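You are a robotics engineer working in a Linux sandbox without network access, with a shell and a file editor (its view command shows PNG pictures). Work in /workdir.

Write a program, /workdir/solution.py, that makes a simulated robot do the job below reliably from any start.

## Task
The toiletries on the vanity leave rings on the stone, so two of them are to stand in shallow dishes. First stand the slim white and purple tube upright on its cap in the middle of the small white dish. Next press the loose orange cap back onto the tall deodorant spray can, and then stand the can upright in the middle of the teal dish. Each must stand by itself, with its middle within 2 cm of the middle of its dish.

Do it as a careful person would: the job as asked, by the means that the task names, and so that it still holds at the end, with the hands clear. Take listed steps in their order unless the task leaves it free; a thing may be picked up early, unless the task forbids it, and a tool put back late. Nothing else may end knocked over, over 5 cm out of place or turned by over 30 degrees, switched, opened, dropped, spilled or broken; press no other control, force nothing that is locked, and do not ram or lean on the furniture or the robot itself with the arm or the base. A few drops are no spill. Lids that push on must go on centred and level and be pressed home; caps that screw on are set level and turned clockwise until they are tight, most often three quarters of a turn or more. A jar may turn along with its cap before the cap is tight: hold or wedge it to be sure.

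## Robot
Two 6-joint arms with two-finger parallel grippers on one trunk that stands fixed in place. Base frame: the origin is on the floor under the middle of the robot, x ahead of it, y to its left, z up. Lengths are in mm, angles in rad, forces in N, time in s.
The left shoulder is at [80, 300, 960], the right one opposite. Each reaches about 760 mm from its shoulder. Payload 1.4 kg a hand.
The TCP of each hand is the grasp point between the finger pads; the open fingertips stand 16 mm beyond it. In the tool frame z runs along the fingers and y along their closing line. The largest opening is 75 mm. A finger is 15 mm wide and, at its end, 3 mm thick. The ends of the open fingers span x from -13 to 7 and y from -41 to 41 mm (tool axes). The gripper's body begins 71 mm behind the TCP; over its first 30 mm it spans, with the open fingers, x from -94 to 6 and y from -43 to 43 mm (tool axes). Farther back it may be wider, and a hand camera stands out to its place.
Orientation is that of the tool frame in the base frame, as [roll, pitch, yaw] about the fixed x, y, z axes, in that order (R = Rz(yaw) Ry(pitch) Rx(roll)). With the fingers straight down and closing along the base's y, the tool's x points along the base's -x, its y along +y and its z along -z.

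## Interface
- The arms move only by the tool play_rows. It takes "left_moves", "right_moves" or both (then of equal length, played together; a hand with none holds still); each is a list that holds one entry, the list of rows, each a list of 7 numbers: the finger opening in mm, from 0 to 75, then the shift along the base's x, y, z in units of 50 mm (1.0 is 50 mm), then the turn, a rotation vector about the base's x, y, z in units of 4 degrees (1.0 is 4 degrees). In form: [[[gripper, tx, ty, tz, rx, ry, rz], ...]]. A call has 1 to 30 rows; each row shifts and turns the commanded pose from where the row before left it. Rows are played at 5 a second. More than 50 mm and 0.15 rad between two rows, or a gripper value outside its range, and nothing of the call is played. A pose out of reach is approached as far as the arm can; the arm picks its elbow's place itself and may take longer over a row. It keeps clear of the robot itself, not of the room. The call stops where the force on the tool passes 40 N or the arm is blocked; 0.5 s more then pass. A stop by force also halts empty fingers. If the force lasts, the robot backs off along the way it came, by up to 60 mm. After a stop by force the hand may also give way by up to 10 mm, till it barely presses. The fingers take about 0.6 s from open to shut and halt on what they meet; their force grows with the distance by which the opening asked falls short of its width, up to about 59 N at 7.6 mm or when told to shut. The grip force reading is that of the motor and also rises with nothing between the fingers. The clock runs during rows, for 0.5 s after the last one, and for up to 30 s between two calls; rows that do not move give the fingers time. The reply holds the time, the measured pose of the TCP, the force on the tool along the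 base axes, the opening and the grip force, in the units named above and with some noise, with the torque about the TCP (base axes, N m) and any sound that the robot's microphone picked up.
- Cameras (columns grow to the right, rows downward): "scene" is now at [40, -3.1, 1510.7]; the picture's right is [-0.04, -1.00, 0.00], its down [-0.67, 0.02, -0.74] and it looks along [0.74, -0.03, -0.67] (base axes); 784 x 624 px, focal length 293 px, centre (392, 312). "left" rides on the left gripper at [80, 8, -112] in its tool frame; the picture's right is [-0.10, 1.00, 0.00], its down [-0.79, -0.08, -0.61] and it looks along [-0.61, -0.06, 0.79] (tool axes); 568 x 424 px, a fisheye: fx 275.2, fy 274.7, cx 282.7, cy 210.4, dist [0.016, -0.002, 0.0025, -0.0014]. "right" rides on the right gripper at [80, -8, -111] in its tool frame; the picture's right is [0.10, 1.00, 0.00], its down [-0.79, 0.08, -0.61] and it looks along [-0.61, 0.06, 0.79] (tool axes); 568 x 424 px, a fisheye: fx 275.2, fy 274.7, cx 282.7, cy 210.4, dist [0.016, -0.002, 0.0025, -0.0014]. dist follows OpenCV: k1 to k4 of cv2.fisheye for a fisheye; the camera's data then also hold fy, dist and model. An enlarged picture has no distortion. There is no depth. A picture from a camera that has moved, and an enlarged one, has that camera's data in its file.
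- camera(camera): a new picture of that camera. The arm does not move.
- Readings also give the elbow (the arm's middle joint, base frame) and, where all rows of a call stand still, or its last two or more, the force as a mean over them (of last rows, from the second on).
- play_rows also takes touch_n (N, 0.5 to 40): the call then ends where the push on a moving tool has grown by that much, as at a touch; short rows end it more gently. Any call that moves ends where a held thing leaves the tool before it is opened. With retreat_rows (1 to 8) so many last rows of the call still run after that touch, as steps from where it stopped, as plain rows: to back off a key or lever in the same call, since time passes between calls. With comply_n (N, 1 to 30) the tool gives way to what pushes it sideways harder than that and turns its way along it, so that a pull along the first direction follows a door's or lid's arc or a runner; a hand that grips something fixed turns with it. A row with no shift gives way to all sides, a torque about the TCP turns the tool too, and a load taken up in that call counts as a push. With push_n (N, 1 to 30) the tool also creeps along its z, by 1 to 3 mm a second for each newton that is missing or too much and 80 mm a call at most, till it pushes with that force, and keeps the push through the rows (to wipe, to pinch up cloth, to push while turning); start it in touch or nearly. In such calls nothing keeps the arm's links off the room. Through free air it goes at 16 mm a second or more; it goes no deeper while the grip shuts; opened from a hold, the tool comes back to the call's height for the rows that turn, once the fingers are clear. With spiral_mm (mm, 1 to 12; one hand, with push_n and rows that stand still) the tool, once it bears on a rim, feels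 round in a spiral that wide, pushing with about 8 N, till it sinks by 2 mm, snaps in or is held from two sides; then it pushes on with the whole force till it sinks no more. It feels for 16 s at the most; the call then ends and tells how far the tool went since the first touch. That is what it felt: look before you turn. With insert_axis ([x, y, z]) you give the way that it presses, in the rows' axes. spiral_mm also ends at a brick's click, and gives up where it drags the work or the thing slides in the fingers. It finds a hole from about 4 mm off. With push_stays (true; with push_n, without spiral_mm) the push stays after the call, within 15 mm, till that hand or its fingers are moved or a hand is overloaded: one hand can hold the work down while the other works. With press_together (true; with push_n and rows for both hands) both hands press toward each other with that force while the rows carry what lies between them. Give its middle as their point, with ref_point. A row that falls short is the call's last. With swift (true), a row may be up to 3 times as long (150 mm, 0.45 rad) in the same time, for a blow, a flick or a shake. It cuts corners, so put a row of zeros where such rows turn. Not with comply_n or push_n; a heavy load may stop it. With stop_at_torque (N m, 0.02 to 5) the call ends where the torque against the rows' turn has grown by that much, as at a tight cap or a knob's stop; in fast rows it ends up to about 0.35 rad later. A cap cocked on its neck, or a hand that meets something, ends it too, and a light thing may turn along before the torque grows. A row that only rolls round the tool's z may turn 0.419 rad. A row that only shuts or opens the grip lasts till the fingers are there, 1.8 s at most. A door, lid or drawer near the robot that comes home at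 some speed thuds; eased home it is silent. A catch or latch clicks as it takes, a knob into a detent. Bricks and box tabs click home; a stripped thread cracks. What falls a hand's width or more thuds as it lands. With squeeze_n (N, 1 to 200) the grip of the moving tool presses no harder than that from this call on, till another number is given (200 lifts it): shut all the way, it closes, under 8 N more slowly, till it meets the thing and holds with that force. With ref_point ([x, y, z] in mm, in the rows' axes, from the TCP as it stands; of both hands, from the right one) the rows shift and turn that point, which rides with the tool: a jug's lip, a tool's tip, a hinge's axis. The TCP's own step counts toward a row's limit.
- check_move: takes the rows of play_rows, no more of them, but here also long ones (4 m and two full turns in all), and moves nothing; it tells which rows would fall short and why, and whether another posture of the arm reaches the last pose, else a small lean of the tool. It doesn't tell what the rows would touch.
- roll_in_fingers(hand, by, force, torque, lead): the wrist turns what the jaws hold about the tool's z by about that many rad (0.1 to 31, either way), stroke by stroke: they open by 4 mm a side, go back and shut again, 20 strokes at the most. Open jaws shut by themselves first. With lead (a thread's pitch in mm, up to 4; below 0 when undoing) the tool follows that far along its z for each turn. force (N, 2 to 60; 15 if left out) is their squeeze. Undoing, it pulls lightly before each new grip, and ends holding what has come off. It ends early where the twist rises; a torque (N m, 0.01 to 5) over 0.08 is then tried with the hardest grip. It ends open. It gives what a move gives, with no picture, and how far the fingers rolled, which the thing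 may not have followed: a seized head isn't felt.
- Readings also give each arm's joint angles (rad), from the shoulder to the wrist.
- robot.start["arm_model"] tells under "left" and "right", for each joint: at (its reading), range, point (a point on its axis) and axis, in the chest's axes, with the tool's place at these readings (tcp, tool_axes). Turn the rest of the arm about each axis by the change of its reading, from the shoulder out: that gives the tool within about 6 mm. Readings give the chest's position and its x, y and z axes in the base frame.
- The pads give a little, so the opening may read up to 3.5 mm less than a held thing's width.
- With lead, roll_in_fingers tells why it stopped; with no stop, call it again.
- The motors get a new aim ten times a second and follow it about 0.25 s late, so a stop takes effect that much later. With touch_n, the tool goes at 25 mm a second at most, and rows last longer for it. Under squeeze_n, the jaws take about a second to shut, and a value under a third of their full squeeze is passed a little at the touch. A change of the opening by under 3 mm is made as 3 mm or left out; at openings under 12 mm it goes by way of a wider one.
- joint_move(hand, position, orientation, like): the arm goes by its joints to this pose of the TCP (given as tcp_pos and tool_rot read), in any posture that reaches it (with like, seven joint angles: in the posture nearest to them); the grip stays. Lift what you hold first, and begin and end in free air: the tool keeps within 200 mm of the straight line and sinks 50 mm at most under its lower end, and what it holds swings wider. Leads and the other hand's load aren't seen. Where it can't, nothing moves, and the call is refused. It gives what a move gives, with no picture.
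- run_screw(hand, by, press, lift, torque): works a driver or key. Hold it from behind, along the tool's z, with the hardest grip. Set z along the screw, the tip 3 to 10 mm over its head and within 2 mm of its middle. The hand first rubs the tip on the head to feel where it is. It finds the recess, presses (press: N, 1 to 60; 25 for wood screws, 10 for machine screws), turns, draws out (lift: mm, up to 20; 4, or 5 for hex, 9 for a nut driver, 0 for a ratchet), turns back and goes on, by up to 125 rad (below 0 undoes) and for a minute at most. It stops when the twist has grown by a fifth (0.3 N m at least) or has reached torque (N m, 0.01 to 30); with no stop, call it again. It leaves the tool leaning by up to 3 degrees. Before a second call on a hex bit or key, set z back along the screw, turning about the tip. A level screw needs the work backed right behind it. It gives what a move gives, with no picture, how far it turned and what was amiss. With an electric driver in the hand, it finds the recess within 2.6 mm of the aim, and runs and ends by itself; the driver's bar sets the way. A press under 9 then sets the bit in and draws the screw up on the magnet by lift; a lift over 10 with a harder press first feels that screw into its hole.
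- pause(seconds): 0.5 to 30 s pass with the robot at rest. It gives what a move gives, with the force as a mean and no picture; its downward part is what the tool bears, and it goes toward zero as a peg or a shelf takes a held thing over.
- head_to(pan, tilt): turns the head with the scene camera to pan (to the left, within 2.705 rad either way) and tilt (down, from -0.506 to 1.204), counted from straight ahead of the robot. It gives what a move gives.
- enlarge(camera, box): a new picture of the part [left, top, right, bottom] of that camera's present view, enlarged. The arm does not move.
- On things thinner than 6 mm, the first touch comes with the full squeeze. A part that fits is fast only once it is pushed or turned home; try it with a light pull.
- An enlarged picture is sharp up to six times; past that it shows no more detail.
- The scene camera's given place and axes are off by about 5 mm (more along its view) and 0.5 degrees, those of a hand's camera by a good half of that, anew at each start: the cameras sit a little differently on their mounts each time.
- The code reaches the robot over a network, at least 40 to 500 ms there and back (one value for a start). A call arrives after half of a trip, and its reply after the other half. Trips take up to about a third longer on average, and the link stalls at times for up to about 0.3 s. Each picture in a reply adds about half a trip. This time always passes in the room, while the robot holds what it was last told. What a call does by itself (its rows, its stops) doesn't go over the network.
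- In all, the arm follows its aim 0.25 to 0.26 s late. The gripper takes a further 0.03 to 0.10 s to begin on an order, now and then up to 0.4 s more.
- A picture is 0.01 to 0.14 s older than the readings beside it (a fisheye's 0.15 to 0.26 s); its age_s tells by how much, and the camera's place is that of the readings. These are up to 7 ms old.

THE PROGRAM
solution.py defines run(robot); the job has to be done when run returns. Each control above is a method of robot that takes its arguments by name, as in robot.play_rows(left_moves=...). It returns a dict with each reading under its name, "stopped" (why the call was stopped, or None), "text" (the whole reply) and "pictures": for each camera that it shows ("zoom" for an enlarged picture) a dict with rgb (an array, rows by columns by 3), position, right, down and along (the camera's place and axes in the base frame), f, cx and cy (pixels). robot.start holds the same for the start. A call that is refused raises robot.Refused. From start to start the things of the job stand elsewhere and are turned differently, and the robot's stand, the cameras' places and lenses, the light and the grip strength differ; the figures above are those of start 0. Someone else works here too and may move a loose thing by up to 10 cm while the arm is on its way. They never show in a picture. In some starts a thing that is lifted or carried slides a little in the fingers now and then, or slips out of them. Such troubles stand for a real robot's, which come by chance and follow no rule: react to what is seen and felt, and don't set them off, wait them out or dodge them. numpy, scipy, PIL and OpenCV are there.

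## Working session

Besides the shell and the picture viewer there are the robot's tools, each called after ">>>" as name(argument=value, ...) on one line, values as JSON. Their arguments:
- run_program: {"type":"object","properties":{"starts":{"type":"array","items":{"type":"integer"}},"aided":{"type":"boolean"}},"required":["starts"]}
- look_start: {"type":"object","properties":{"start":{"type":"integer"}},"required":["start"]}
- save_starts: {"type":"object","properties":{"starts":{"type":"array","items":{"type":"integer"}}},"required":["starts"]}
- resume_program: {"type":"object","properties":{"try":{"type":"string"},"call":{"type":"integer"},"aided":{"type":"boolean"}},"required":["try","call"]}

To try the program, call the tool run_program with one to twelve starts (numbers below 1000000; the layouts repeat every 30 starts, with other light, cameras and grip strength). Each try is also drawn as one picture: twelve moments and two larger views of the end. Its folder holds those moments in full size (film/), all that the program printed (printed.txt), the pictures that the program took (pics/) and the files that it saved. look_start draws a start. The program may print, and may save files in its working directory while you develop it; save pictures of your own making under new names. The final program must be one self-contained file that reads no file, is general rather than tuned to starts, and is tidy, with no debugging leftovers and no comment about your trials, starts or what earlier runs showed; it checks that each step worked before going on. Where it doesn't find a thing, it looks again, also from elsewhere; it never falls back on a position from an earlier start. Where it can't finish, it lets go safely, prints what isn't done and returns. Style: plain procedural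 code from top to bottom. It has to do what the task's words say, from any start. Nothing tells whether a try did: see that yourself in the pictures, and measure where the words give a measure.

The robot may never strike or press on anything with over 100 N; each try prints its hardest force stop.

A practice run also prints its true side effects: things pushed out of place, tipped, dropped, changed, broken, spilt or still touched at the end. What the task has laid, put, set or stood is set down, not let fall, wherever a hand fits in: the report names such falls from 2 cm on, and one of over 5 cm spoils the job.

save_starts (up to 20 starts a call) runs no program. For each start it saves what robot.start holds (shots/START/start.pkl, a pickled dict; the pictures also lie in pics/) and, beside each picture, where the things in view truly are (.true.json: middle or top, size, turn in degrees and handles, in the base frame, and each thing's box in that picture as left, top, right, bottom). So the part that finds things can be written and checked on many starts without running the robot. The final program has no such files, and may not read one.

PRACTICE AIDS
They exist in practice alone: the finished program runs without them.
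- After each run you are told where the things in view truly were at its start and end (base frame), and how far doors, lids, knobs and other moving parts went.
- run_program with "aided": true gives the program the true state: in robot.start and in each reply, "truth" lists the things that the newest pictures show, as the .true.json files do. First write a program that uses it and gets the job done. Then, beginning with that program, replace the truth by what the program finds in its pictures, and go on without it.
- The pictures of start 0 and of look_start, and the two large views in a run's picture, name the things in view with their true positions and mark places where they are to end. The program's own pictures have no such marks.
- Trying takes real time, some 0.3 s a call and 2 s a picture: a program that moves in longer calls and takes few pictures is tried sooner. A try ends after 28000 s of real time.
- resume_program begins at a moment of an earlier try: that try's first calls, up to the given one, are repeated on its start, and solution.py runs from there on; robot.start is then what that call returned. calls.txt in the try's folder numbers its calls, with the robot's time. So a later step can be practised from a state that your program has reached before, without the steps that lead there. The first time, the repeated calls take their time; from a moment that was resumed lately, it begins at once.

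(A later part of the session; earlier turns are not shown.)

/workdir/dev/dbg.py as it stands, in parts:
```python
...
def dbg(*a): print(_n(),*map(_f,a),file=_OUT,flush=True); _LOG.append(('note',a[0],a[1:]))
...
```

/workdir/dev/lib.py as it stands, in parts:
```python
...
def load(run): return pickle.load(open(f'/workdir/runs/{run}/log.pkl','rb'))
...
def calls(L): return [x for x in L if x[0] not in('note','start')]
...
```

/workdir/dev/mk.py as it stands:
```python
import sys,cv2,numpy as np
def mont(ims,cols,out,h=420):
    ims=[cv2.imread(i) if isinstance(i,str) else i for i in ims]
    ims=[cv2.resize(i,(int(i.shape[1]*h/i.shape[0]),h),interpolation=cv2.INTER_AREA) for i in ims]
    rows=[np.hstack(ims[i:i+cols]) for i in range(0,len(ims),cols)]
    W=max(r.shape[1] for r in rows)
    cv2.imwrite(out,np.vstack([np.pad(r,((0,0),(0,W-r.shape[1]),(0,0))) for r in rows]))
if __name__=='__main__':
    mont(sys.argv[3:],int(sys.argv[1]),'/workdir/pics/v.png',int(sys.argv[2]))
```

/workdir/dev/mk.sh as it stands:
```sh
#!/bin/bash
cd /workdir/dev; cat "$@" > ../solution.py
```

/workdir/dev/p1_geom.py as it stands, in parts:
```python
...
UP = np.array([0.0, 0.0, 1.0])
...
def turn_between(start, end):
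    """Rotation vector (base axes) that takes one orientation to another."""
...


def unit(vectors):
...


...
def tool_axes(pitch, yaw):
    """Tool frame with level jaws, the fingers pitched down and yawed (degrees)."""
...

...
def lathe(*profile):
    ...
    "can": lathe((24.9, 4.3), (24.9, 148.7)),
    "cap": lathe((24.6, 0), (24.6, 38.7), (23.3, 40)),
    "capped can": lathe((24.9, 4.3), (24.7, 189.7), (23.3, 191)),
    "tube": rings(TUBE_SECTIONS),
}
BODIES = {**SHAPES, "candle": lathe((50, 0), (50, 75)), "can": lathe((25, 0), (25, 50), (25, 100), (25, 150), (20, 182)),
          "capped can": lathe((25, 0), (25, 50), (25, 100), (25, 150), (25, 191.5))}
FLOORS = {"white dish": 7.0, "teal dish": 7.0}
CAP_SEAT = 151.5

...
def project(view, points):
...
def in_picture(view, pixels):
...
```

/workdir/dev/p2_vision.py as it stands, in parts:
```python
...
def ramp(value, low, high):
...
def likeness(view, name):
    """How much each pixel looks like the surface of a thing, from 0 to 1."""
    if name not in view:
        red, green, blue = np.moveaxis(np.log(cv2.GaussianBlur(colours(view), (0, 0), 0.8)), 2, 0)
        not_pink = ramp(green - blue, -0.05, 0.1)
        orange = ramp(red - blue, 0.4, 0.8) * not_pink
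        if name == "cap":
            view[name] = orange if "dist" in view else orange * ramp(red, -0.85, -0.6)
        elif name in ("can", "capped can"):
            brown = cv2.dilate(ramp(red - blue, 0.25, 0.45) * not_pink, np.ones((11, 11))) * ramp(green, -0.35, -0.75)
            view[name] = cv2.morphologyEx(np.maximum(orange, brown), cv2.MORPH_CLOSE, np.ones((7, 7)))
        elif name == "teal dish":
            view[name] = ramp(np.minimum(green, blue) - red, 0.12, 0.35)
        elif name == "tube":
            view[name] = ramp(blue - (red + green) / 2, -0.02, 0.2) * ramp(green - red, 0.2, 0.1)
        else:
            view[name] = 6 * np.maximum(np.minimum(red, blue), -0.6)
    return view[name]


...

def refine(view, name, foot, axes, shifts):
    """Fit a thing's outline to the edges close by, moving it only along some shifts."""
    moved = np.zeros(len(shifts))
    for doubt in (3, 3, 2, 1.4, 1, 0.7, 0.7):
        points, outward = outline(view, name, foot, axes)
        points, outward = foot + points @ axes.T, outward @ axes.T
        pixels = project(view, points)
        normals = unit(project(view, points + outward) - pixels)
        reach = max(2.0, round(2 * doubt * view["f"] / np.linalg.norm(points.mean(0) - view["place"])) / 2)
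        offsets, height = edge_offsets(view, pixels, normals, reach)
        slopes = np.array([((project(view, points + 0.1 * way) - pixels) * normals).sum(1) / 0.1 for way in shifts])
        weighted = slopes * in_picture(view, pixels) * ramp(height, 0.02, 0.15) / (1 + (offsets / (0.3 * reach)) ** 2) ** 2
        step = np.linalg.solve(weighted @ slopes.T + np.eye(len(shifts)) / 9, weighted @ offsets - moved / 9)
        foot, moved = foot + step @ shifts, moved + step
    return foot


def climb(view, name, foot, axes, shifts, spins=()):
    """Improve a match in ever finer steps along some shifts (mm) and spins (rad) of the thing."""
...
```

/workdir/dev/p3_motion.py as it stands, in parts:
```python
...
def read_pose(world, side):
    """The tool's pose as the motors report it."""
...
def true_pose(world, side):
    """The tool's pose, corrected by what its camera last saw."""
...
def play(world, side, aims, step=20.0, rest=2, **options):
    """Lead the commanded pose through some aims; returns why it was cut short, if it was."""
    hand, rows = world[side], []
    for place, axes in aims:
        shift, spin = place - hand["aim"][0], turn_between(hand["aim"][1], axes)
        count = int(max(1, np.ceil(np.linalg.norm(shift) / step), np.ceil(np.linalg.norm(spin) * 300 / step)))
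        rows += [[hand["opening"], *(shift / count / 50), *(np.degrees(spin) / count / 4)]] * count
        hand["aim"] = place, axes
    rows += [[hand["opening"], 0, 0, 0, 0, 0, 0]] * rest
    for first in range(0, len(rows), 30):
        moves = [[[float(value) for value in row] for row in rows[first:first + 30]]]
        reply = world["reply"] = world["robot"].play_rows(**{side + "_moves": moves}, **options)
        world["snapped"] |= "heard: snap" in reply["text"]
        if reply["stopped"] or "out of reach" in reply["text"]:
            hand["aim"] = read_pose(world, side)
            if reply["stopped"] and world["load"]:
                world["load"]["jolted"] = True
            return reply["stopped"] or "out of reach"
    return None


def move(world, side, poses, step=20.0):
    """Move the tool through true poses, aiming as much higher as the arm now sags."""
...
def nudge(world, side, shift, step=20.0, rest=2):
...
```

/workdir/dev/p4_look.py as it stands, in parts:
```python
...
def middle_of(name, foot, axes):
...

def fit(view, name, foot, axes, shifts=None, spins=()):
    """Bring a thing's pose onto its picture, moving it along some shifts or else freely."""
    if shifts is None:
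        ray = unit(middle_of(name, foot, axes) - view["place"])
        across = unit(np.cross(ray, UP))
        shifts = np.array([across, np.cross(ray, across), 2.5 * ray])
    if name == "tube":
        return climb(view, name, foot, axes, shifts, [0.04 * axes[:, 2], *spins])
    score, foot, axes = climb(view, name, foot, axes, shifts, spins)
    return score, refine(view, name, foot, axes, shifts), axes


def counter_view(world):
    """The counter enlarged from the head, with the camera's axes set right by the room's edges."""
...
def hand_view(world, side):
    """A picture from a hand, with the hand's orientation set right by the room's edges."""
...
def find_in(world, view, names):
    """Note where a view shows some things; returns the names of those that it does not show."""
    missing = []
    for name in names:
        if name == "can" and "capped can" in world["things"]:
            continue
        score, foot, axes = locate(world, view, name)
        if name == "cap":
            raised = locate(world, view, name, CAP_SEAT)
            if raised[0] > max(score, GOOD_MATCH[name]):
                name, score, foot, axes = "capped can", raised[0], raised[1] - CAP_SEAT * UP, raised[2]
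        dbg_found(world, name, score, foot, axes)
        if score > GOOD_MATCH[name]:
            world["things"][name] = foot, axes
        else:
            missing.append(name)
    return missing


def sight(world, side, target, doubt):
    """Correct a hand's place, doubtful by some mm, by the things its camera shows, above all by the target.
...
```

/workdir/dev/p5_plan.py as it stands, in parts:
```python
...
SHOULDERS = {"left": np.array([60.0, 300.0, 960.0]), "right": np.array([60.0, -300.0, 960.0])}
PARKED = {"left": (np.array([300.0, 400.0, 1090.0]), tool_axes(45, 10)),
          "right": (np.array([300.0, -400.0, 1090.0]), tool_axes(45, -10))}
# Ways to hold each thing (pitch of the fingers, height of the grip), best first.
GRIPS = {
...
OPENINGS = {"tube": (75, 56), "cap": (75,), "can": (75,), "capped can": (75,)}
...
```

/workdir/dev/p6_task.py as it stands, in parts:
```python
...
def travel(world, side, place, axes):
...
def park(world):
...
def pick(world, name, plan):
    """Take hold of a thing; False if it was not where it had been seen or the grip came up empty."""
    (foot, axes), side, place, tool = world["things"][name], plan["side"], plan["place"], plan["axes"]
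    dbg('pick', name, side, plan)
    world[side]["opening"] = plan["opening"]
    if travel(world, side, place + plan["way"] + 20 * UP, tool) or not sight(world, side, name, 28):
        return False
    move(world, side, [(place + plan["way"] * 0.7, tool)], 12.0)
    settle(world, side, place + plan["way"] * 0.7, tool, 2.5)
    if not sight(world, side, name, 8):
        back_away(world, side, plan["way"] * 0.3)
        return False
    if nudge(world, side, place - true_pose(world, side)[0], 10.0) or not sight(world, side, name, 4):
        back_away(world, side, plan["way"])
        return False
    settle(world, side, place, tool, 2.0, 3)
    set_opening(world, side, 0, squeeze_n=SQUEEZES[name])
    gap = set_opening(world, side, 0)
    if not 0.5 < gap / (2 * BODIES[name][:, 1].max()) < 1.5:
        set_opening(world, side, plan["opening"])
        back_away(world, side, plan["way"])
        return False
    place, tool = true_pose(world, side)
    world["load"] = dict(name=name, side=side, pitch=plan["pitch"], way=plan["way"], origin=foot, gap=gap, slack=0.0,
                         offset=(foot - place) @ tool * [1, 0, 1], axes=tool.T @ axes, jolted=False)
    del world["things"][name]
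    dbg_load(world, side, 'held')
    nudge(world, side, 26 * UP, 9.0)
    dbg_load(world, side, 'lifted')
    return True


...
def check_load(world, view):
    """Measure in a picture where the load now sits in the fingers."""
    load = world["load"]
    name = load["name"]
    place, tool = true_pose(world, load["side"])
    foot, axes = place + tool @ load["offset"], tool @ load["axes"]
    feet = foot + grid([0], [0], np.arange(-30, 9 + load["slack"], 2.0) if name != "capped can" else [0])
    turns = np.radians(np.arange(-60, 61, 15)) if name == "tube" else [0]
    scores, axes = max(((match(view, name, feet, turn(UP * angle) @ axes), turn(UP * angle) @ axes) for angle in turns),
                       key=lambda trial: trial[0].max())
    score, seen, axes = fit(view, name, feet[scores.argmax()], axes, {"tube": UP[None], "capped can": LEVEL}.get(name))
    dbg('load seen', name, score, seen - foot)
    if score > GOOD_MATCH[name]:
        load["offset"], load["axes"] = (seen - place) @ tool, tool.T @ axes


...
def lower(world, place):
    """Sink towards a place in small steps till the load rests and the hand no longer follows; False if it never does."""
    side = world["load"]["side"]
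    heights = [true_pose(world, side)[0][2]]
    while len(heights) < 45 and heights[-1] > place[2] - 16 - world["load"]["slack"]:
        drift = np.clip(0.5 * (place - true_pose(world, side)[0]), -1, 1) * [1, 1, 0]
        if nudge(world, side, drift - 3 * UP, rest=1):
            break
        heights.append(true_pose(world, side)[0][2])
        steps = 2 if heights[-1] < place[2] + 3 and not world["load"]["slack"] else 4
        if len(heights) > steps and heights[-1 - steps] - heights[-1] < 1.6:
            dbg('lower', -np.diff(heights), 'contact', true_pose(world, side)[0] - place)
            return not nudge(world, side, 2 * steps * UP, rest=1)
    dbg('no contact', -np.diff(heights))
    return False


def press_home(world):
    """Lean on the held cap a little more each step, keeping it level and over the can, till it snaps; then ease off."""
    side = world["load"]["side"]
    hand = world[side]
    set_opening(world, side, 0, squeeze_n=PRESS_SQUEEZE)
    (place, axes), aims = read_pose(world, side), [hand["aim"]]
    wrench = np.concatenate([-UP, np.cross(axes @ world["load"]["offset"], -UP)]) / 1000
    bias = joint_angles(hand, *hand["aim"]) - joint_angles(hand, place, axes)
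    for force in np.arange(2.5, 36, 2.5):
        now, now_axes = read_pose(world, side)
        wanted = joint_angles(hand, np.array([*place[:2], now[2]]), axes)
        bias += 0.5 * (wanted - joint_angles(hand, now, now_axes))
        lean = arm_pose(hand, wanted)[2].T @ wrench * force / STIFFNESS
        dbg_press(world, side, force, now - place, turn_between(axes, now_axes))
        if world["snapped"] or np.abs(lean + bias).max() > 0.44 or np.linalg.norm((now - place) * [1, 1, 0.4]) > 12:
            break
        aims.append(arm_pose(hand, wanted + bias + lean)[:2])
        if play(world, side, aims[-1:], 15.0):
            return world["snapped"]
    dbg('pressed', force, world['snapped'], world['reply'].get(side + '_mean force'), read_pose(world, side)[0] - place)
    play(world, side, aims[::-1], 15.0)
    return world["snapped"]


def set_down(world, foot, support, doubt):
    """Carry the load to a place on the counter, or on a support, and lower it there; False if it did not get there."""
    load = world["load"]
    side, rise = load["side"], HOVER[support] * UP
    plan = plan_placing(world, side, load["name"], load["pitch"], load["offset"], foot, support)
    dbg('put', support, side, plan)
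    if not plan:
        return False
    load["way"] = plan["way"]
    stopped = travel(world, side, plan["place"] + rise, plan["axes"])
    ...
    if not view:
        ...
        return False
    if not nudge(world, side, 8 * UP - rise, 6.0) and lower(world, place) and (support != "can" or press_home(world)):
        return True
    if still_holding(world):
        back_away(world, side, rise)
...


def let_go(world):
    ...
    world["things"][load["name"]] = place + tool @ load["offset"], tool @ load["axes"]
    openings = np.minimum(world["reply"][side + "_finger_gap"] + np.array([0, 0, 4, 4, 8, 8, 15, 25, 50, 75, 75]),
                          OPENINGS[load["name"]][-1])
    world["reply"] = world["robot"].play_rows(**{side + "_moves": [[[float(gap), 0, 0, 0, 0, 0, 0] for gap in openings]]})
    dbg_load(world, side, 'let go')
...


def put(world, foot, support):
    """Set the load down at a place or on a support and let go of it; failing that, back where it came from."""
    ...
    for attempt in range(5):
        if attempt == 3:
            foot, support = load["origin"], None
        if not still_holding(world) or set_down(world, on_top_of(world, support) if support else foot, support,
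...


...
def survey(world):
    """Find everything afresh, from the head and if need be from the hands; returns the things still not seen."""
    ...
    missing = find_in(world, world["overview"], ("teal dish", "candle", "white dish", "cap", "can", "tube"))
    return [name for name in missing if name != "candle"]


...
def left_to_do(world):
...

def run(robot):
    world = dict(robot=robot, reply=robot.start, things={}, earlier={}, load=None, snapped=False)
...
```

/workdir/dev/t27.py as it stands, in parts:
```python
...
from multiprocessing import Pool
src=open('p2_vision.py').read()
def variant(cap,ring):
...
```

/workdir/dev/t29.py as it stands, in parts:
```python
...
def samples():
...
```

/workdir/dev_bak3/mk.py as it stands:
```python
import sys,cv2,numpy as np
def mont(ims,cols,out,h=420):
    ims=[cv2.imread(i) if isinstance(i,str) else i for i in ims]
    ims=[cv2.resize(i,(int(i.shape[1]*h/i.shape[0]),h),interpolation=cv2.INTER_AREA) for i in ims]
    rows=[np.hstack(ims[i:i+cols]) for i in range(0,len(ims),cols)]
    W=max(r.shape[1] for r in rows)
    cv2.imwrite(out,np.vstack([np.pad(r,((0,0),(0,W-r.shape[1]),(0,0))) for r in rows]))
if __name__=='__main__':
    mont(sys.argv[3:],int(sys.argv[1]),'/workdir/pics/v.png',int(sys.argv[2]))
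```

```bash
cd /workdir/dev && python3 - <<'E'
s=open('p1_geom.py').read()
s=s.replace('''    "cap": lathe((24.6, 0), (24.6, 38.7), (23.3, 40)),
    "capped can": lathe((24.9, 4.3), (24.7, 189.7), (23.3, 191)),
''','''    "shoulder": lathe((24.8, 142), (24.7, 147.4), (24.4, 148.6), (10.7, 166.8)),
    "cap": lathe((24, 0), (24, 37.7), (22.7, 39)),
    "capped can": lathe((24.9, 4.3), (24, 188.2), (22.7, 189.5)),
''').replace('(25, 191.5))}','(25, 190))}').replace('CAP_SEAT = 151.5','CAP_SEAT = 150.5')
open('p1_geom.py','w').write(s)
s=open('p2_vision.py').read()
s=s.replace('''moving it only along some shifts."""
    moved''','''moving it only along some shifts; also tells how much of it found one."""
    moved''')
s=s.replace('''        weighted = slopes * in_picture(view, pixels) * ramp(height, 0.02, 0.15) / (1 + (offsets / (0.3 * reach)) ** 2) ** 2
''','''        weights = in_picture(view, pixels) * ramp(height, 0.02, 0.15) / (1 + (offsets / (0.3 * reach)) ** 2) ** 2
        weighted = slopes * weights
''').replace('''moved + step
    return foot
''','''moved + step
    return weights.mean(), foot
''')
open('p2_vision.py','w').write(s)
s=open('p4_look.py').read()
s=s.replace('''def fit(view, name, foot, axes, shifts=None, spins=()):
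    """Bring a thing's pose onto its picture, moving it along some shifts or else freely."""
    if shifts is None:
        ray = unit(middle_of(name, foot, axes) - view["place"])
        across = unit(np.cross(ray, UP))
        shifts = np.array([across, np.cross(ray, across), 2.5 * ray])
''','''def free_shifts(view, middle):
    """Steps across and along the line of sight to a point."""
    ray = unit(middle - view["place"])
    across = unit(np.cross(ray, UP))
    return np.array([across, np.cross(ray, across), 2.5 * ray])


def fit(view, name, foot, axes, shifts=None, spins=()):
    """Bring a thing's pose onto its picture, moving it along some shifts or else freely."""
    if shifts is None:
        shifts = free_shifts(view, middle_of(name, foot, axes))
''').replace('refine(view, name, foot, axes, shifts), axes','refine(view, name, foot, axes, shifts)[1], axes')
open('p4_look.py','w').write(s)
E
cat > t32.py <<'E'
from t29 import *
S=samples(); I=np.eye(3); E=[]
o0=lib.outline
def masked(view,name,foot,axes,count=120):
    p,o=o0(view,name,foot,axes,count)
    if name=='cap':
        k=~((p[:,2]>13)&(np.abs(o[:,2])<0.7)); p,o=p[k],o[k]
    return p,o
for (run,n,w,side,T,v) in S:
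    l=w['load']; p,R=true_pose(w,side); h=unit(R[:,2]*[1,1,0]); B=np.array([h,np.cross(UP,h),UP])
    f=w['things']['can'][0]; sh=free_shifts(v,f+150*UP)
    tr=sorted([refine(v,'shoulder',f+k*sh[2],I,sh) for k in (1,-1,-3,-5,-7)],key=lambda t:-t[0]); f0=tr[0][1]
    other=max([t[0] for t in tr if np.linalg.norm(t[1]-f0)>2],default=0)
    prior=p+R@l['offset']; check_load(w,v); cap=p+R@l['offset']
    lib.outline=masked; cap2=refine(v,'cap',cap,R@l['axes'],free_shifts(v,cap+20*UP))[1]; lib.outline=o0
    s=f"{run[4:13]:9} {tr[0][0]:.2f} {other:.2f} F-belief {B@(f0-f)} masked-seen {B@(cap2-cap)} offs {l['offset']}"
    if 'cap' in T:
        true=np.array(T['cap']['centre'])-19.5*UP-T['can']['foot']
        s+=f" seen {B@(cap-f0-true)}"; E.append([*(B@(cap-f0-true)),*(B@(cap2-f0-true))])
    print(s)
print(np.mean(E,0),np.std(E,0))
E
python3 t32.py
```

```text
start0    0.80 0.00 F-belief [-5.8 -0.6  3.6] masked-seen [-0.1 -0.1  0. ] offs [22.2 -0.5 12.6] seen [ 1.9  0.2 -2.6]
start25   0.58 0.39 F-belief [-3.5 -0.2  3.9] masked-seen [-0.8 -0.2  0. ] offs [29.6  1.9  9. ] seen [ 2.3  0.7 -1.4]
start5    0.79 0.00 F-belief [-4.1 -0.5  2.8] masked-seen [-1.5  0.1  0.4] offs [24.9 -0.8 11. ] seen [ 3.6  0.6 -3.2]
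start0    0.80 0.00 F-belief [-3.  -0.1  1.8] masked-seen [-0.4 -0.   0. ] offs [20.5 -0.3 13.4] seen [ 2.4  0.4 -2.6]
start1    0.55 0.44 F-belief [-3.9 -0.7  3.9] masked-seen [-0.7 -0.5 -0. ] offs [12.2  0.2  9.2] seen [ 1.7  0.5 -1.6]
start2    0.79 0.39 F-belief [-11.3  -0.2   6.7] masked-seen [ 0.1 -0.2 -0. ] offs [21.7  1.8 12.5] seen [ 2.4  0.9 -2.3]
start5    0.77 0.00 F-belief [-2.9 -0.2  1.8] masked-seen [-2.5  0.5  0.6] offs [20.9 -0.7 14.4] seen [ 4.4  0.1 -3.1]
start1    0.66 0.55 F-belief [-7.4 -0.4  4.8] masked-seen [-3.9  0.4  0.9] offs [13.2  0.2 13.8] seen [ 7.6  0.5 -2.8]
start5    0.75 0.00 F-belief [-3.  -0.3  2.1] masked-seen [-2.7  0.4  0.6] offs [19.  -0.9 14.6] seen [ 4.8 -0.  -2.9]
start7    0.74 0.43 F-belief [-12.8   1.4   7.2] masked-seen [ 0.1 -0.1 -0. ] offs [23.9 -5.  12.1] seen [ 2.  -0.4 -2.5]
start100  0.66 0.41 F-belief [-6.1 -0.5  3.6] masked-seen [-0.5  0.3  0. ] offs [21.8  1.1 13.1] seen [ 3.1  0.4 -1.8]
start101  0.77 0.00 F-belief [-2.7 -0.2  1.5] masked-seen [-1.   0.3  0.1] offs [23.3 -1.4  9.4] seen [ 3.3 -0.2 -3. ]
start102  0.73 0.51 F-belief [-10.2   0.5   6.3] masked-seen [-2.5  0.4  0.5] offs [21.2  3.  15.9] seen [ 4.7  0.9 -2.6]
start104  0.78 0.48 F-belief [-9.9 -0.2  6.9] masked-seen [-0.3  0.1  0. ] offs [20.5 -0.1 12.8] seen [ 2.7 -0.5 -1.2]
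start105  0.78 0.00 F-belief [-3.5 -0.1  2.2] masked-seen [-3.1  0.5  0.8] offs [20.8  1.4 15. ] seen [ 5.1 -0.3 -2.8]
start106  0.79 0.00 F-belief [-3.  -0.1  2. ] masked-seen [-2.8  0.4 -0.1] offs [20.5  1.1 16.1]
start106  0.79 0.33 F-belief [-11.   -2.    8.8] masked-seen [ 0.3 -0.  -0. ] offs [23.  -0.4  9.1]
start106  0.79 0.00 F-belief [-7.9 -1.3  6.4] masked-seen [-1.4  0.1  0.2] offs [25.2 -0.  -5.5]
start106  0.78 0.00 F-belief [-3.  -0.   1.9] masked-seen [-0.9 -0.9 -0. ] offs [24.1  0.2  9.9]
start107  0.60 0.49 F-belief [-4.  -0.3  2.1] masked-seen [-2.1  0.5  0.4] offs [20.3 -2.6 12. ]
start108  0.78 0.00 F-belief [-3.  -0.2  2. ] masked-seen [-2.5  0.5  0.6] offs [21.4 -0.6 15.2]
start109  0.76 0.00 F-belief [-3.8  0.2  2. ] masked-seen [-3.7  0.5  0.6] offs [23.3  2.8 15.8]
start110  0.79 0.38 F-belief [-12.9  -0.6   8.1] masked-seen [-1.4  0.2  0. ] offs [20.3 -0.3 15.7]
start111  0.74 0.54 F-belief [-7.1  0.4  4.1] masked-seen [-1.6  0.2 -0. ] offs [20.3  1.8 13.1]
start112  0.79 0.00 F-belief [-1.8 -0.1  0.8] masked-seen [-0.6  0.9  0.1] offs [15.6 -1.  12.7]
start133  0.77 0.24 F-belief [-0.3 -0.2 -0.3] masked-seen [-1.7  0.4  0.4] offs [21.4  2.  15.5]
[ 3.5  0.3 -2.4  2.2  0.4 -2.2] [1.6 0.5 0.6 0.6 0.5 0.5]
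```

```bash
cd /workdir/dev && python3 - <<'E'
s=open('p1_geom.py').read()
s=s.replace('lathe((24.8, 142), (24.7, 147.4), (24.4, 148.6), (10.7, 166.8))','lathe((25.1, 143.2), (25, 148.6), (24.7, 149.8), (10.9, 168.3))')
open('p1_geom.py','w').write(s)
s=open('p2_vision.py').read()
s=s.replace('''def refine(view, name, foot, axes, shifts):
    """Fit a thing's outline to the edges close by, moving it only along some shifts; also tells how much of it found one."""
''','''def refine(view, name, foot, axes, shifts, sides_below=np.inf):
    """Fit a thing's outline to the edges close by, moving it along some shifts; gives the share on edges and its foot.

    Its sides count only below a height, since the fingers may hide the rest."""
''').replace('''        points, outward = foot + points @ axes.T, outward @ axes.T
        pixels = project(view, points)
        normals''','''        shown = (points[:, 2] < sides_below) | (np.abs(outward[:, 2]) > 0.7)
        points, outward = foot + points[shown] @ axes.T, outward[shown] @ axes.T
        pixels = project(view, points)
        normals''')
open('p2_vision.py','w').write(s)
s=open('p4_look.py').read()
s+='''

def sight_shoulder(world, side, view):
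    """Correct a hand's place finely by the can's shoulder, whose edges show better than its glossy sides."""
    foot, axes = world["things"]["can"]
    shifts = free_shifts(view, middle_of("shoulder", foot, axes))
    share, seen = max((refine(view, "shoulder", foot + steps * shifts[2], axes, shifts) for steps in range(3, -9, -2)),
                      key=lambda trial: trial[0])
    dbg('shoulder', share, seen - foot)
    if share > 0.45:
        world[side]["shift"], view["place"] = world[side]["shift"] + foot - seen, view["place"] + foot - seen
'''
open('p4_look.py','w').write(s)
s=open('p6_task.py').read()
s=s.replace('''    dbg('load seen', name, score, seen - foot)
''','''    if name == "cap":
        seen = refine(view, name, seen, axes, free_shifts(view, middle_of(name, seen, axes)), 13)[1]
    dbg('load seen', name, score, seen - foot)
''').replace('''        return False
    check_load(world, view)
''','''        return False
    if support == "can":
        sight_shoulder(world, side, view)
    check_load(world, view)
''')
open('p6_task.py','w').write(s)
E
cat > t32.py <<'E'
from t29 import *
E=[]
for (run,n,w,side,T,v) in samples():
    l=w['load']; sight_shoulder(w,side,v); check_load(w,v)
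    p,R=true_pose(w,side); h=unit(R[:,2]*[1,1,0]); B=np.array([h,np.cross(UP,h),UP]); cap=p+R@l['offset']
    tilt=climb(v,'cap',cap,R@l['axes'],free_shifts(v,cap+20*UP),[.03*B[1],.03*B[0]])
    s=f"{run[4:13]:9} tilt {B@np.degrees(np.cross(UP,tilt[2][:,2]))} {tilt[0]:.2f}"
    if 'cap' in T:
        true=np.array(T['cap']['centre'])-19.5*UP-T['can']['foot']; E.append(B@(cap-w['things']['can'][0]-true)); s+=f" err {E[-1]} true tilt {T['cap']['tilt']}"
    print(s)
print(np.mean(E,0),np.std(E,0))
E
python3 t32.py; grep -h "above cap \|lean 2.50" /workdir/runs/018*/detail.txt | cut -c1-170
```

```text
start0    tilt [0.5 0.9 0. ] 0.93 err [ 0.1  0.2 -0.4] true tilt 0
start25   tilt [-1.4  1.7  0. ] 0.83 err [0.2 0.4 0.5] true tilt 2
start5    tilt [-0.7 -2.2  0. ] 0.83 err [ 0.6  0.5 -0.6] true tilt 2
start0    tilt [0.9 0.7 0. ] 0.93 err [ 0.3  0.4 -0.3] true tilt 0
start1    tilt [-0.  -1.1  0. ] 0.90 err [ 0.3 -0.2 -0.2] true tilt 1
start2    tilt [0.6 0.7 0. ] 0.95 err [ 0.8  0.7 -0.1] true tilt 2
start5    tilt [ 1.6 -0.8  0. ] 0.84 err [ 0.3  0.4 -0.4] true tilt 1
start1    tilt [ 0.3 -0.3  0. ] 0.85 err [2.1 0.8 0.2] true tilt 1
start5    tilt [ 0.5 -0.   0. ] 0.86 err [0.6 0.2 0. ] true tilt 1
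start7    tilt [ 2.4 -0.4  0. ] 0.93 err [ 0.4 -0.5 -0.3] true tilt 1
start100  tilt [ 1.4 -0.9  0. ] 0.83 err [0.9 0.6 0.3] true tilt 0
start101  tilt [ 0.3 -0.6  0. ] 0.86 err [ 0.7 -0.  -0.8] true tilt 1
start102  tilt [1.1 0.2 0. ] 0.86 err [0.6 1.3 0.1] true tilt 1
start104  tilt [0.1 1.2 0. ] 0.85 err [ 0.8 -0.5  1.2] true tilt 0
start105  tilt [0.3 0.1 0. ] 0.88 err [ 0.4 -0.   0.2] true tilt 0
start106  tilt [0.1 0.  0. ] 0.82
start106  tilt [2.2 8.3 0. ] 0.85
start106  tilt [0.8 4.5 0. ] 0.80
start106  tilt [0.1 1.3 0. ] 0.80
start107  tilt [0.3 0.2 0. ] 0.88
start108  tilt [0.7 1.3 0. ] 0.90
start109  tilt [0.3 0.2 0. ] 0.82
start110  tilt [-0.6 -0.5  0. ] 0.93
start111  tilt [ 0.1 -0.4  0. ] 0.81
start112  tilt [ 1.3 -0.7  0. ] 0.86
start133  tilt [ 0.6 -0.4  0. ] 0.87
[ 0.6  0.3 -0. ] [0.5 0.5 0.5]
52 load above cap gap 44.10 true [544. 184. 913.] tilt 1 belief-true [2.3 3.2 1.7] belief-goal [-0.7 -0.3 19.7]
84 load above cap gap 45.30 true [ 538. -170. 1089.] tilt 1 belief-true [ 0.7 -2.   1.1] belief-goal [-1.1  0.2 43.6]
91   lean 2.50 [0. 0. 0.] [0. 0. 0.] cap [539.0, -170.0, 1067.0] 1 can [539.0, -170.0] 0 gap 48.60 [-1.1, 0.29, -1.5]
80 load above cap gap 43.50 true [544. 183. 916.] tilt 1 belief-true [ 2.1  5.2 -0.2] belief-goal [-0.9  0.4 20.8]
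116 load above cap gap 44.00 true [ 546. -177. 1091.] tilt 1 belief-true [ 4.4  1.3 -0.8] belief-goal [-0.  -0.3 43.7]
124   lean 2.50 [0. 0. 0.] [0. 0. 0.] cap [546.0, -177.0, 1068.0] 2 can [549.0, -174.0] 1 gap 48.10 [-0.51, -0.57, -1.94]
57 load above cap gap 43.10 true [493. 183. 915.] tilt 0 belief-true [ 2.7  5.  -0.1] belief-goal [-1.3  0.6 19.9]
88 load above cap gap 44.00 true [ 590. -172. 1087.] tilt 1 belief-true [ 0.  -0.1  2.4] belief-goal [-0.2  0.9 42.9]
95   lean 2.50 [0. 0. 0.] [0. 0. 0.] cap [590.0, -173.0, 1067.0] 1 can [589.0, -173.0] 0 gap 48.00 [-2.84, -0.13, -3.05]
89 load above cap gap 44.10 true [494. 134. 914.] tilt 1 belief-true [1.8 5.  0.9] belief-goal [-1.2  1.1 19.9]
124 load above cap gap 45.40 true [ 499. -225. 1087.] tilt 0 belief-true [-0.7 -2.2  3.2] belief-goal [-0.1  0.2 43.7]
133   lean 2.50 [0. 0. 0.] [0. 0. 0.] cap [498.0, -225.0, 1067.0] 1 can [498.0, -225.0] 0 gap 48.30 [-2.46, 0.78, -2.47]
82 load above cap gap 43.20 true [494. 183. 916.] tilt 1 belief-true [ 2.7  5.1 -0.8] belief-goal [-0.3 -0.3 20.2]
115 load above cap gap 43.90 true [ 497. -179. 1093.] tilt 1 belief-true [ 4.6  1.7 -2.5] belief-goal [-0.5 -0.2 44. ]
125   lean 2.50 [0. 0. 0.] [0. 0. 0.] cap [498.0, -177.0, 1067.0] 3 can [501.0, -175.0] 0 gap 47.70 [-0.85, -0.55, -1.3]
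```

```bash
cd /workdir/dev && python3 - <<'E'
s=open('p6_task.py').read()
def rep(a,b):
    global s
    assert s.count(a)==1,(s.count(a),a)
    s=s.replace(a,b)
rep('''        steps = 2 if heights[-1] < place[2] + 3 and not world["load"]["slack"] else 4
''','''        steps = int(np.clip(2 + (heights[-1] - place[2] + world["load"]["slack"]) // 3, 2, 6))
''')
rep('''tool.T @ axes


def view_over''','''tool.T @ axes
        if name in ("tube", "cap"):
            load["slack"] = 0.0


def view_over''')
rep('np.arange(2.5, 36, 2.5)','np.arange(2.5, 28, 2.5)')
rep('''    if not nudge(world, side, 8 * UP - rise, 6.0) and lower(world, place) and (support != "can" or press_home(world)):
        return True
''','''    if not nudge(world, side, 8 * UP - rise, 6.0) and lower(world, place):
        if support != "can" or press_home(world):
            return True
        load["cocked"] = True
''')
rep('jolted=False)','jolted=False, cocked=False)')
rep('''        if attempt == 3:
''','''        if attempt == 3 or load["cocked"]:
''')
rep('''    openings = np.minimum(world["reply"][side + "_finger_gap"] + np.array([0, 0, 4, 4, 8, 8, 15, 25, 50, 75, 75]),
                          OPENINGS[load["name"]][-1])
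''','''    openings = np.clip(world["reply"][side + "_finger_gap"] + np.array([0, 0, 4, 4, 8, 8, 15, 25, 50, 75, 75]),
                       0, OPENINGS[load["name"]][-1])
''')
rep('''    return [name for name in missing if name != "candle"]
''','''    missing = [name for name in missing if name != "candle"]
    if missing:
        missing = find_in(world, counter_view(world), missing)
    for side, lookout in LOOKOUTS.items():
        if missing:
            travel(world, side, *lookout)
            missing = find_in(world, sight(world, side, None, 20), missing)
            park(world)
    return missing
''')
s=s[:s.index('def run(robot)')]+'''def work(world):
    """Clear the head's view, then look and take one step after another for as long as there is one to take."""
    for side, parked in PARKED.items():
        place, axes = read_pose(world, side)
        move(world, side, [(place + [-20, 0, 115], axes), parked], 35.0)
        hand_view(world, side)
    world["robot"].head_to(pan=0, tilt=0.8)
    missing = survey(world)
    for _ in range(16):
        if missing or not left_to_do(world) or not next_step(world):
            break
        park(world)
        missing = survey(world)
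    if missing:
        print("Not found:", ", ".join(missing))


def run(robot):
    world = dict(robot=robot, reply=robot.start, things={}, earlier={}, load=None, snapped=False)
    for side in SHOULDERS:
        world[side] = dict(aim=read_pose(world, side), shift=np.zeros(3), twist=np.eye(3), doubt=4.5, opening=75,
                           model=robot.start["arm_model"][side], chest=np.array(robot.start["chest position"]))
    try:
        work(world)
    except robot.Refused as refusal:
        print("The robot refused a call:", refusal)
        if world["load"]:
            put(world, world["load"]["origin"], None)
        park(world)
    print("Not done: " + "; ".join(left_to_do(world)) if left_to_do(world) else "All done.")
'''
open('p6_task.py','w').write(s)
s=open('p5_plan.py').read()
rep('''# Ways to hold''','''LOOKOUTS = {"left": (np.array([390.0, 280.0, 1150.0]), tool_axes(55, -25)),
            "right": (np.array([390.0, -280.0, 1150.0]), tool_axes(55, 25))}
# Ways to hold''')
open('p5_plan.py','w').write(s)
s=open('p3_motion.py').read()
rep('''    hand, rows = world[side], []
    for place, axes in aims:
        shift, spin = place - hand["aim"][0], turn_between(hand["aim"][1], axes)
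''','''    hand, rows, aims = world[side], [], [world[side]["aim"], *aims]
    for (start, start_axes), (end, end_axes) in zip(aims, aims[1:]):
        shift, spin = end - start, turn_between(start_axes, end_axes)
''')
rep('''        hand["aim"] = place, axes
''','')
rep('''"out of reach"
    return None
''','''"out of reach"
    hand["aim"] = aims[-1]
    return None
''')
open('p3_motion.py','w').write(s)
s=open('p4_look.py').read()
rep('''raised[1] - CAP_SEAT * UP, raised[2]
''','''raised[1] - CAP_SEAT * UP, raised[2]
                world["things"].pop("can", None)
''')
open('p4_look.py','w').write(s)
E
cat > x2.py <<'E'

def next_step(world):
    keep=dict(world["things"])
    for side,lookout in LOOKOUTS.items():
        dbg('look',side,travel(world,side,*lookout))
        v=sight(world,side,None,20)
        find_in(world,v,("teal dish","white dish","cap","can","tube"))
        world["things"]=dict(keep)
        park(world)
    return False
E
./mk.sh p[1-6]_*.py dbg.py x2.py
```

```text
(no output)
```

>>> run_program(starts=[25,11], aided=true)

```text
start 25: the program ran to its end; ended at 48 s after 13 calls; force stops 0; side effects: none; picture: runs/020_start25/film.png
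truly, at the start (base frame, mm): night serum middle [417.0, 167.0, 950.0], turned -66.0 degrees; shell dish middle [420.0, 20.0, 906.0], turned 0.0 degrees; deodorant spray middle [596.0, -182.0, 986.0], turned -67.0 degrees; ring dish middle [430.0, -110.0, 908.0], turned 0.0 degrees; deodorant cap middle [500.0, 210.0, 914.0], turned 0.0 degrees; top vanity drawer middle [543.0, -9.0, 765.0], slid to 0.0 (shut 0.0, open 390.0); jar candle middle [610.0, 48.0, 932.0], turned 0.0 degrees; hand soap middle [712.0, 255.0, 971.0], turned -50.0 degrees; hand soap pump middle [706.0, 250.0, 1074.0], slid to -0.0 (shut 0.0, open 14.0)
truly, at the end (base frame, mm): night serum middle [417.0, 167.0, 950.0], turned -66.0 degrees; shell dish middle [420.0, 20.0, 906.0], turned 0.0 degrees; deodorant spray middle [596.0, -182.0, 986.0], turned -67.0 degrees; ring dish middle [430.0, -110.0, 908.0], turned 0.0 degrees; deodorant cap middle [500.0, 210.0, 914.0], turned 0.0 degrees; hand soap pump middle [706.0, 250.0, 1074.0], slid to -0.0 (shut 0.0, open 14.0)
truly, parts that move: top vanity drawer slides from 0 (shut) to 390 (open) mm: 0 at the start, 0 to 0 on the way, 0 at the end; hand soap pump slides from 0 (shut) to 14 (open) mm: -0 at the start, -0 to -0 on the way, -0 at the end; rose hand wash pump slides from 0 (shut) to 14 (open) mm: -0 at the start, -0 to -0 on the way, -0 at the end
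Not done: stand the tube in the white dish; press the cap onto the can; stand the can in the teal dish

start 11: the program ran to its end; ended at 50 s after 13 calls; force stops 0; side effects: none; picture: runs/020_start11/film.png
truly, at the start (base frame, mm): night serum middle [548.0, 221.0, 950.0], turned -66.0 degrees; shell dish middle [570.0, 70.0, 906.0], turned 0.0 degrees; deodorant spray middle [704.0, -15.0, 986.0], turned 24.0 degrees; ring dish middle [580.0, -60.0, 908.0], turned 0.0 degrees; deodorant cap middle [650.0, 260.0, 914.0], turned 0.0 degrees; top vanity drawer middle [693.0, 41.0, 765.0], slid to 0.0 (shut 0.0, open 390.0); jar candle middle [760.0, 98.0, 932.0], turned 0.0 degrees
truly, at the end (base frame, mm): night serum middle [548.0, 221.0, 950.0], turned -66.0 degrees; shell dish middle [570.0, 70.0, 906.0], turned 0.0 degrees; deodorant spray middle [704.0, -15.0, 986.0], turned 24.0 degrees; ring dish middle [580.0, -60.0, 908.0], turned 0.0 degrees; deodorant cap middle [650.0, 260.0, 914.0], turned 0.0 degrees
truly, parts that move: top vanity drawer slides from 0 (shut) to 390 (open) mm: 0 at the start, 0 to 0 on the way, 0 at the end
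Not done: stand the tube in the white dish; press the cap onto the can; stand the can in the teal dish
```

```bash
cd /workdir/dev && cut -c1-120 /workdir/runs/020_start*/detail.txt; python3 - <<'E'
from lib import *
ims=[]
for r in ('020_start25','020_start11'):
    ims+=[x[2]['pictures'][x[1]['camera']]['rgb'][::-1,::-1,::-1].copy() for x in calls(load(r)) if x[0]=='camera' and x[1]['camera']!='scene'][2:]
mont(ims,4,'../pics/v.png',350)
E
```

```text
7   found teal dish 0.87 [584.8 -59.3 895. ] [0. 0. 0.] 0
7   found candle 0.93 [766.4 100.1 895. ] [1.6 1.4 0. ] 0
7   found white dish 0.81 [575.3  71.4 895. ] [0.5 0.7 0. ] 0
7   found cap 0.58 [657.7 262.4 895. ] [2.8 1.7 0. ] 0
7   found can 0.67 [711.1 -14.2 895. ] [2.3 0.1 0. ] 0
7   found tube 0.79 [552.2 224.2 895. ] [-0.6  2.6  0. ] 0
8 look left None
9  sight left None shift [3.9 2.5 4.9] teal  0.72 [ 5.4 -6.1 -5.2] candl 0.71 [-12.6   6.1   5. ] white 0.68 [ 4.8 -4.4 
9   found teal dish 0.65 [584.1 -57.3 895. ] [0. 0. 0.] 0
9   found white dish 0.67 [575.4  71.5 895. ] [ 1.3 -1.2  0. ] 0
9   found cap 0.86 [655.3 262.3 895. ] [ 1.1 -0.4  0. ] 0
9   found can 0.56 [711.5 -15.7 895. ] [ 3.3 -3.4  0. ] 0
9   found tube 0.63 [550.  226.2 895. ] [-2.1  2.5  0. ] 0
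11 look right None
12  sight right None shift [ 3.  -1.9  3.7] teal  0.77 [-1.3 -2.2  0.5] candl 0.18 [-2.1 -8.7  1.7] white 0.55 [-3.8 -4.
12   found teal dish 0.76 [584. -61. 895.] [0. 0. 0.] 0
12   found white dish 0.54 [575.   72.6 895. ] [0.9 3.6 0. ] 0
12   found cap 0.51 [656.5 264.5 895. ] [2.4 5.5 0. ] 0
12   found can 0.65 [713.6 -12.  895. ] [5.6 4.  0. ] 0
12   found tube 0.71 [551.5 226.2 895. ] [-0.5  6.2  0. ] 0
13 cpu 25.53
7   found teal dish 0.92 [ 429.3 -108.5  895. ] [0. 0. 0.] 0
7   found candle 0.91 [610.5  49.4 895. ] [ 1.2 -0.1  0. ] 0
7   found white dish 0.91 [420.  22. 895.] [0.7 0.5 0. ] 0
7   found cap 0.60 [502.4 213.5 895. ] [3.2 2.  0. ] 0
7   found can 0.59 [ 596.7 -181.2  895. ] [ 1.5 -0.8  0. ] 0
7   found tube 0.75 [417.  170.5 895. ] [0.7 2.  0. ] 0
8 look left None
9  sight left None shift [-3.7  7.   8.2] teal  0.74 [ 4.4 -9.2 -7.5] candl 0.74 [-4.   2.8  1.6] white 0.80 [ 3.5 -5.2 
9   found teal dish 0.60 [ 429.5 -104.6  895. ] [0. 0. 0.] 0
9   found white dish 0.80 [421.4  22.7 895. ] [ 1.9 -2.8  0. ] 0
9   found cap 0.86 [501.9 211.5 895. ] [ 2.4 -3.9  0. ] 0
9   found can 0.53 [ 596.8 -182.1  895. ] [ 1.3 -5.5  0. ] 0
9   found tube 0.58 [418.8 169.8 895. ] [ 2.2 -2.7  0. ] 0
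11 look right None
12  sight right None shift [-0.3 -2.4  2.7] teal  0.81 [ 1.5  0.5 -0.9] candl 0.74 [-6.3 -6.9  4. ] white 0.60 [-0.5 -0.
12   found teal dish 0.79 [ 430.2 -108.7  895. ] [0. 0. 0.] 0
12   found white dish 0.59 [420.5  23.5 895. ] [0.2 2.2 0. ] 0
12   found cap 0.52 [500.7 214.8 895. ] [0.5 3.5 0. ] 0
12   found can 0.64 [ 599.7 -179.5  895. ] [3.5 1.2 0. ] 0
12   found tube 0.72 [417.8 172.5 895. ] [0.5 4.2 0. ] 0
13 cpu 21.91
```

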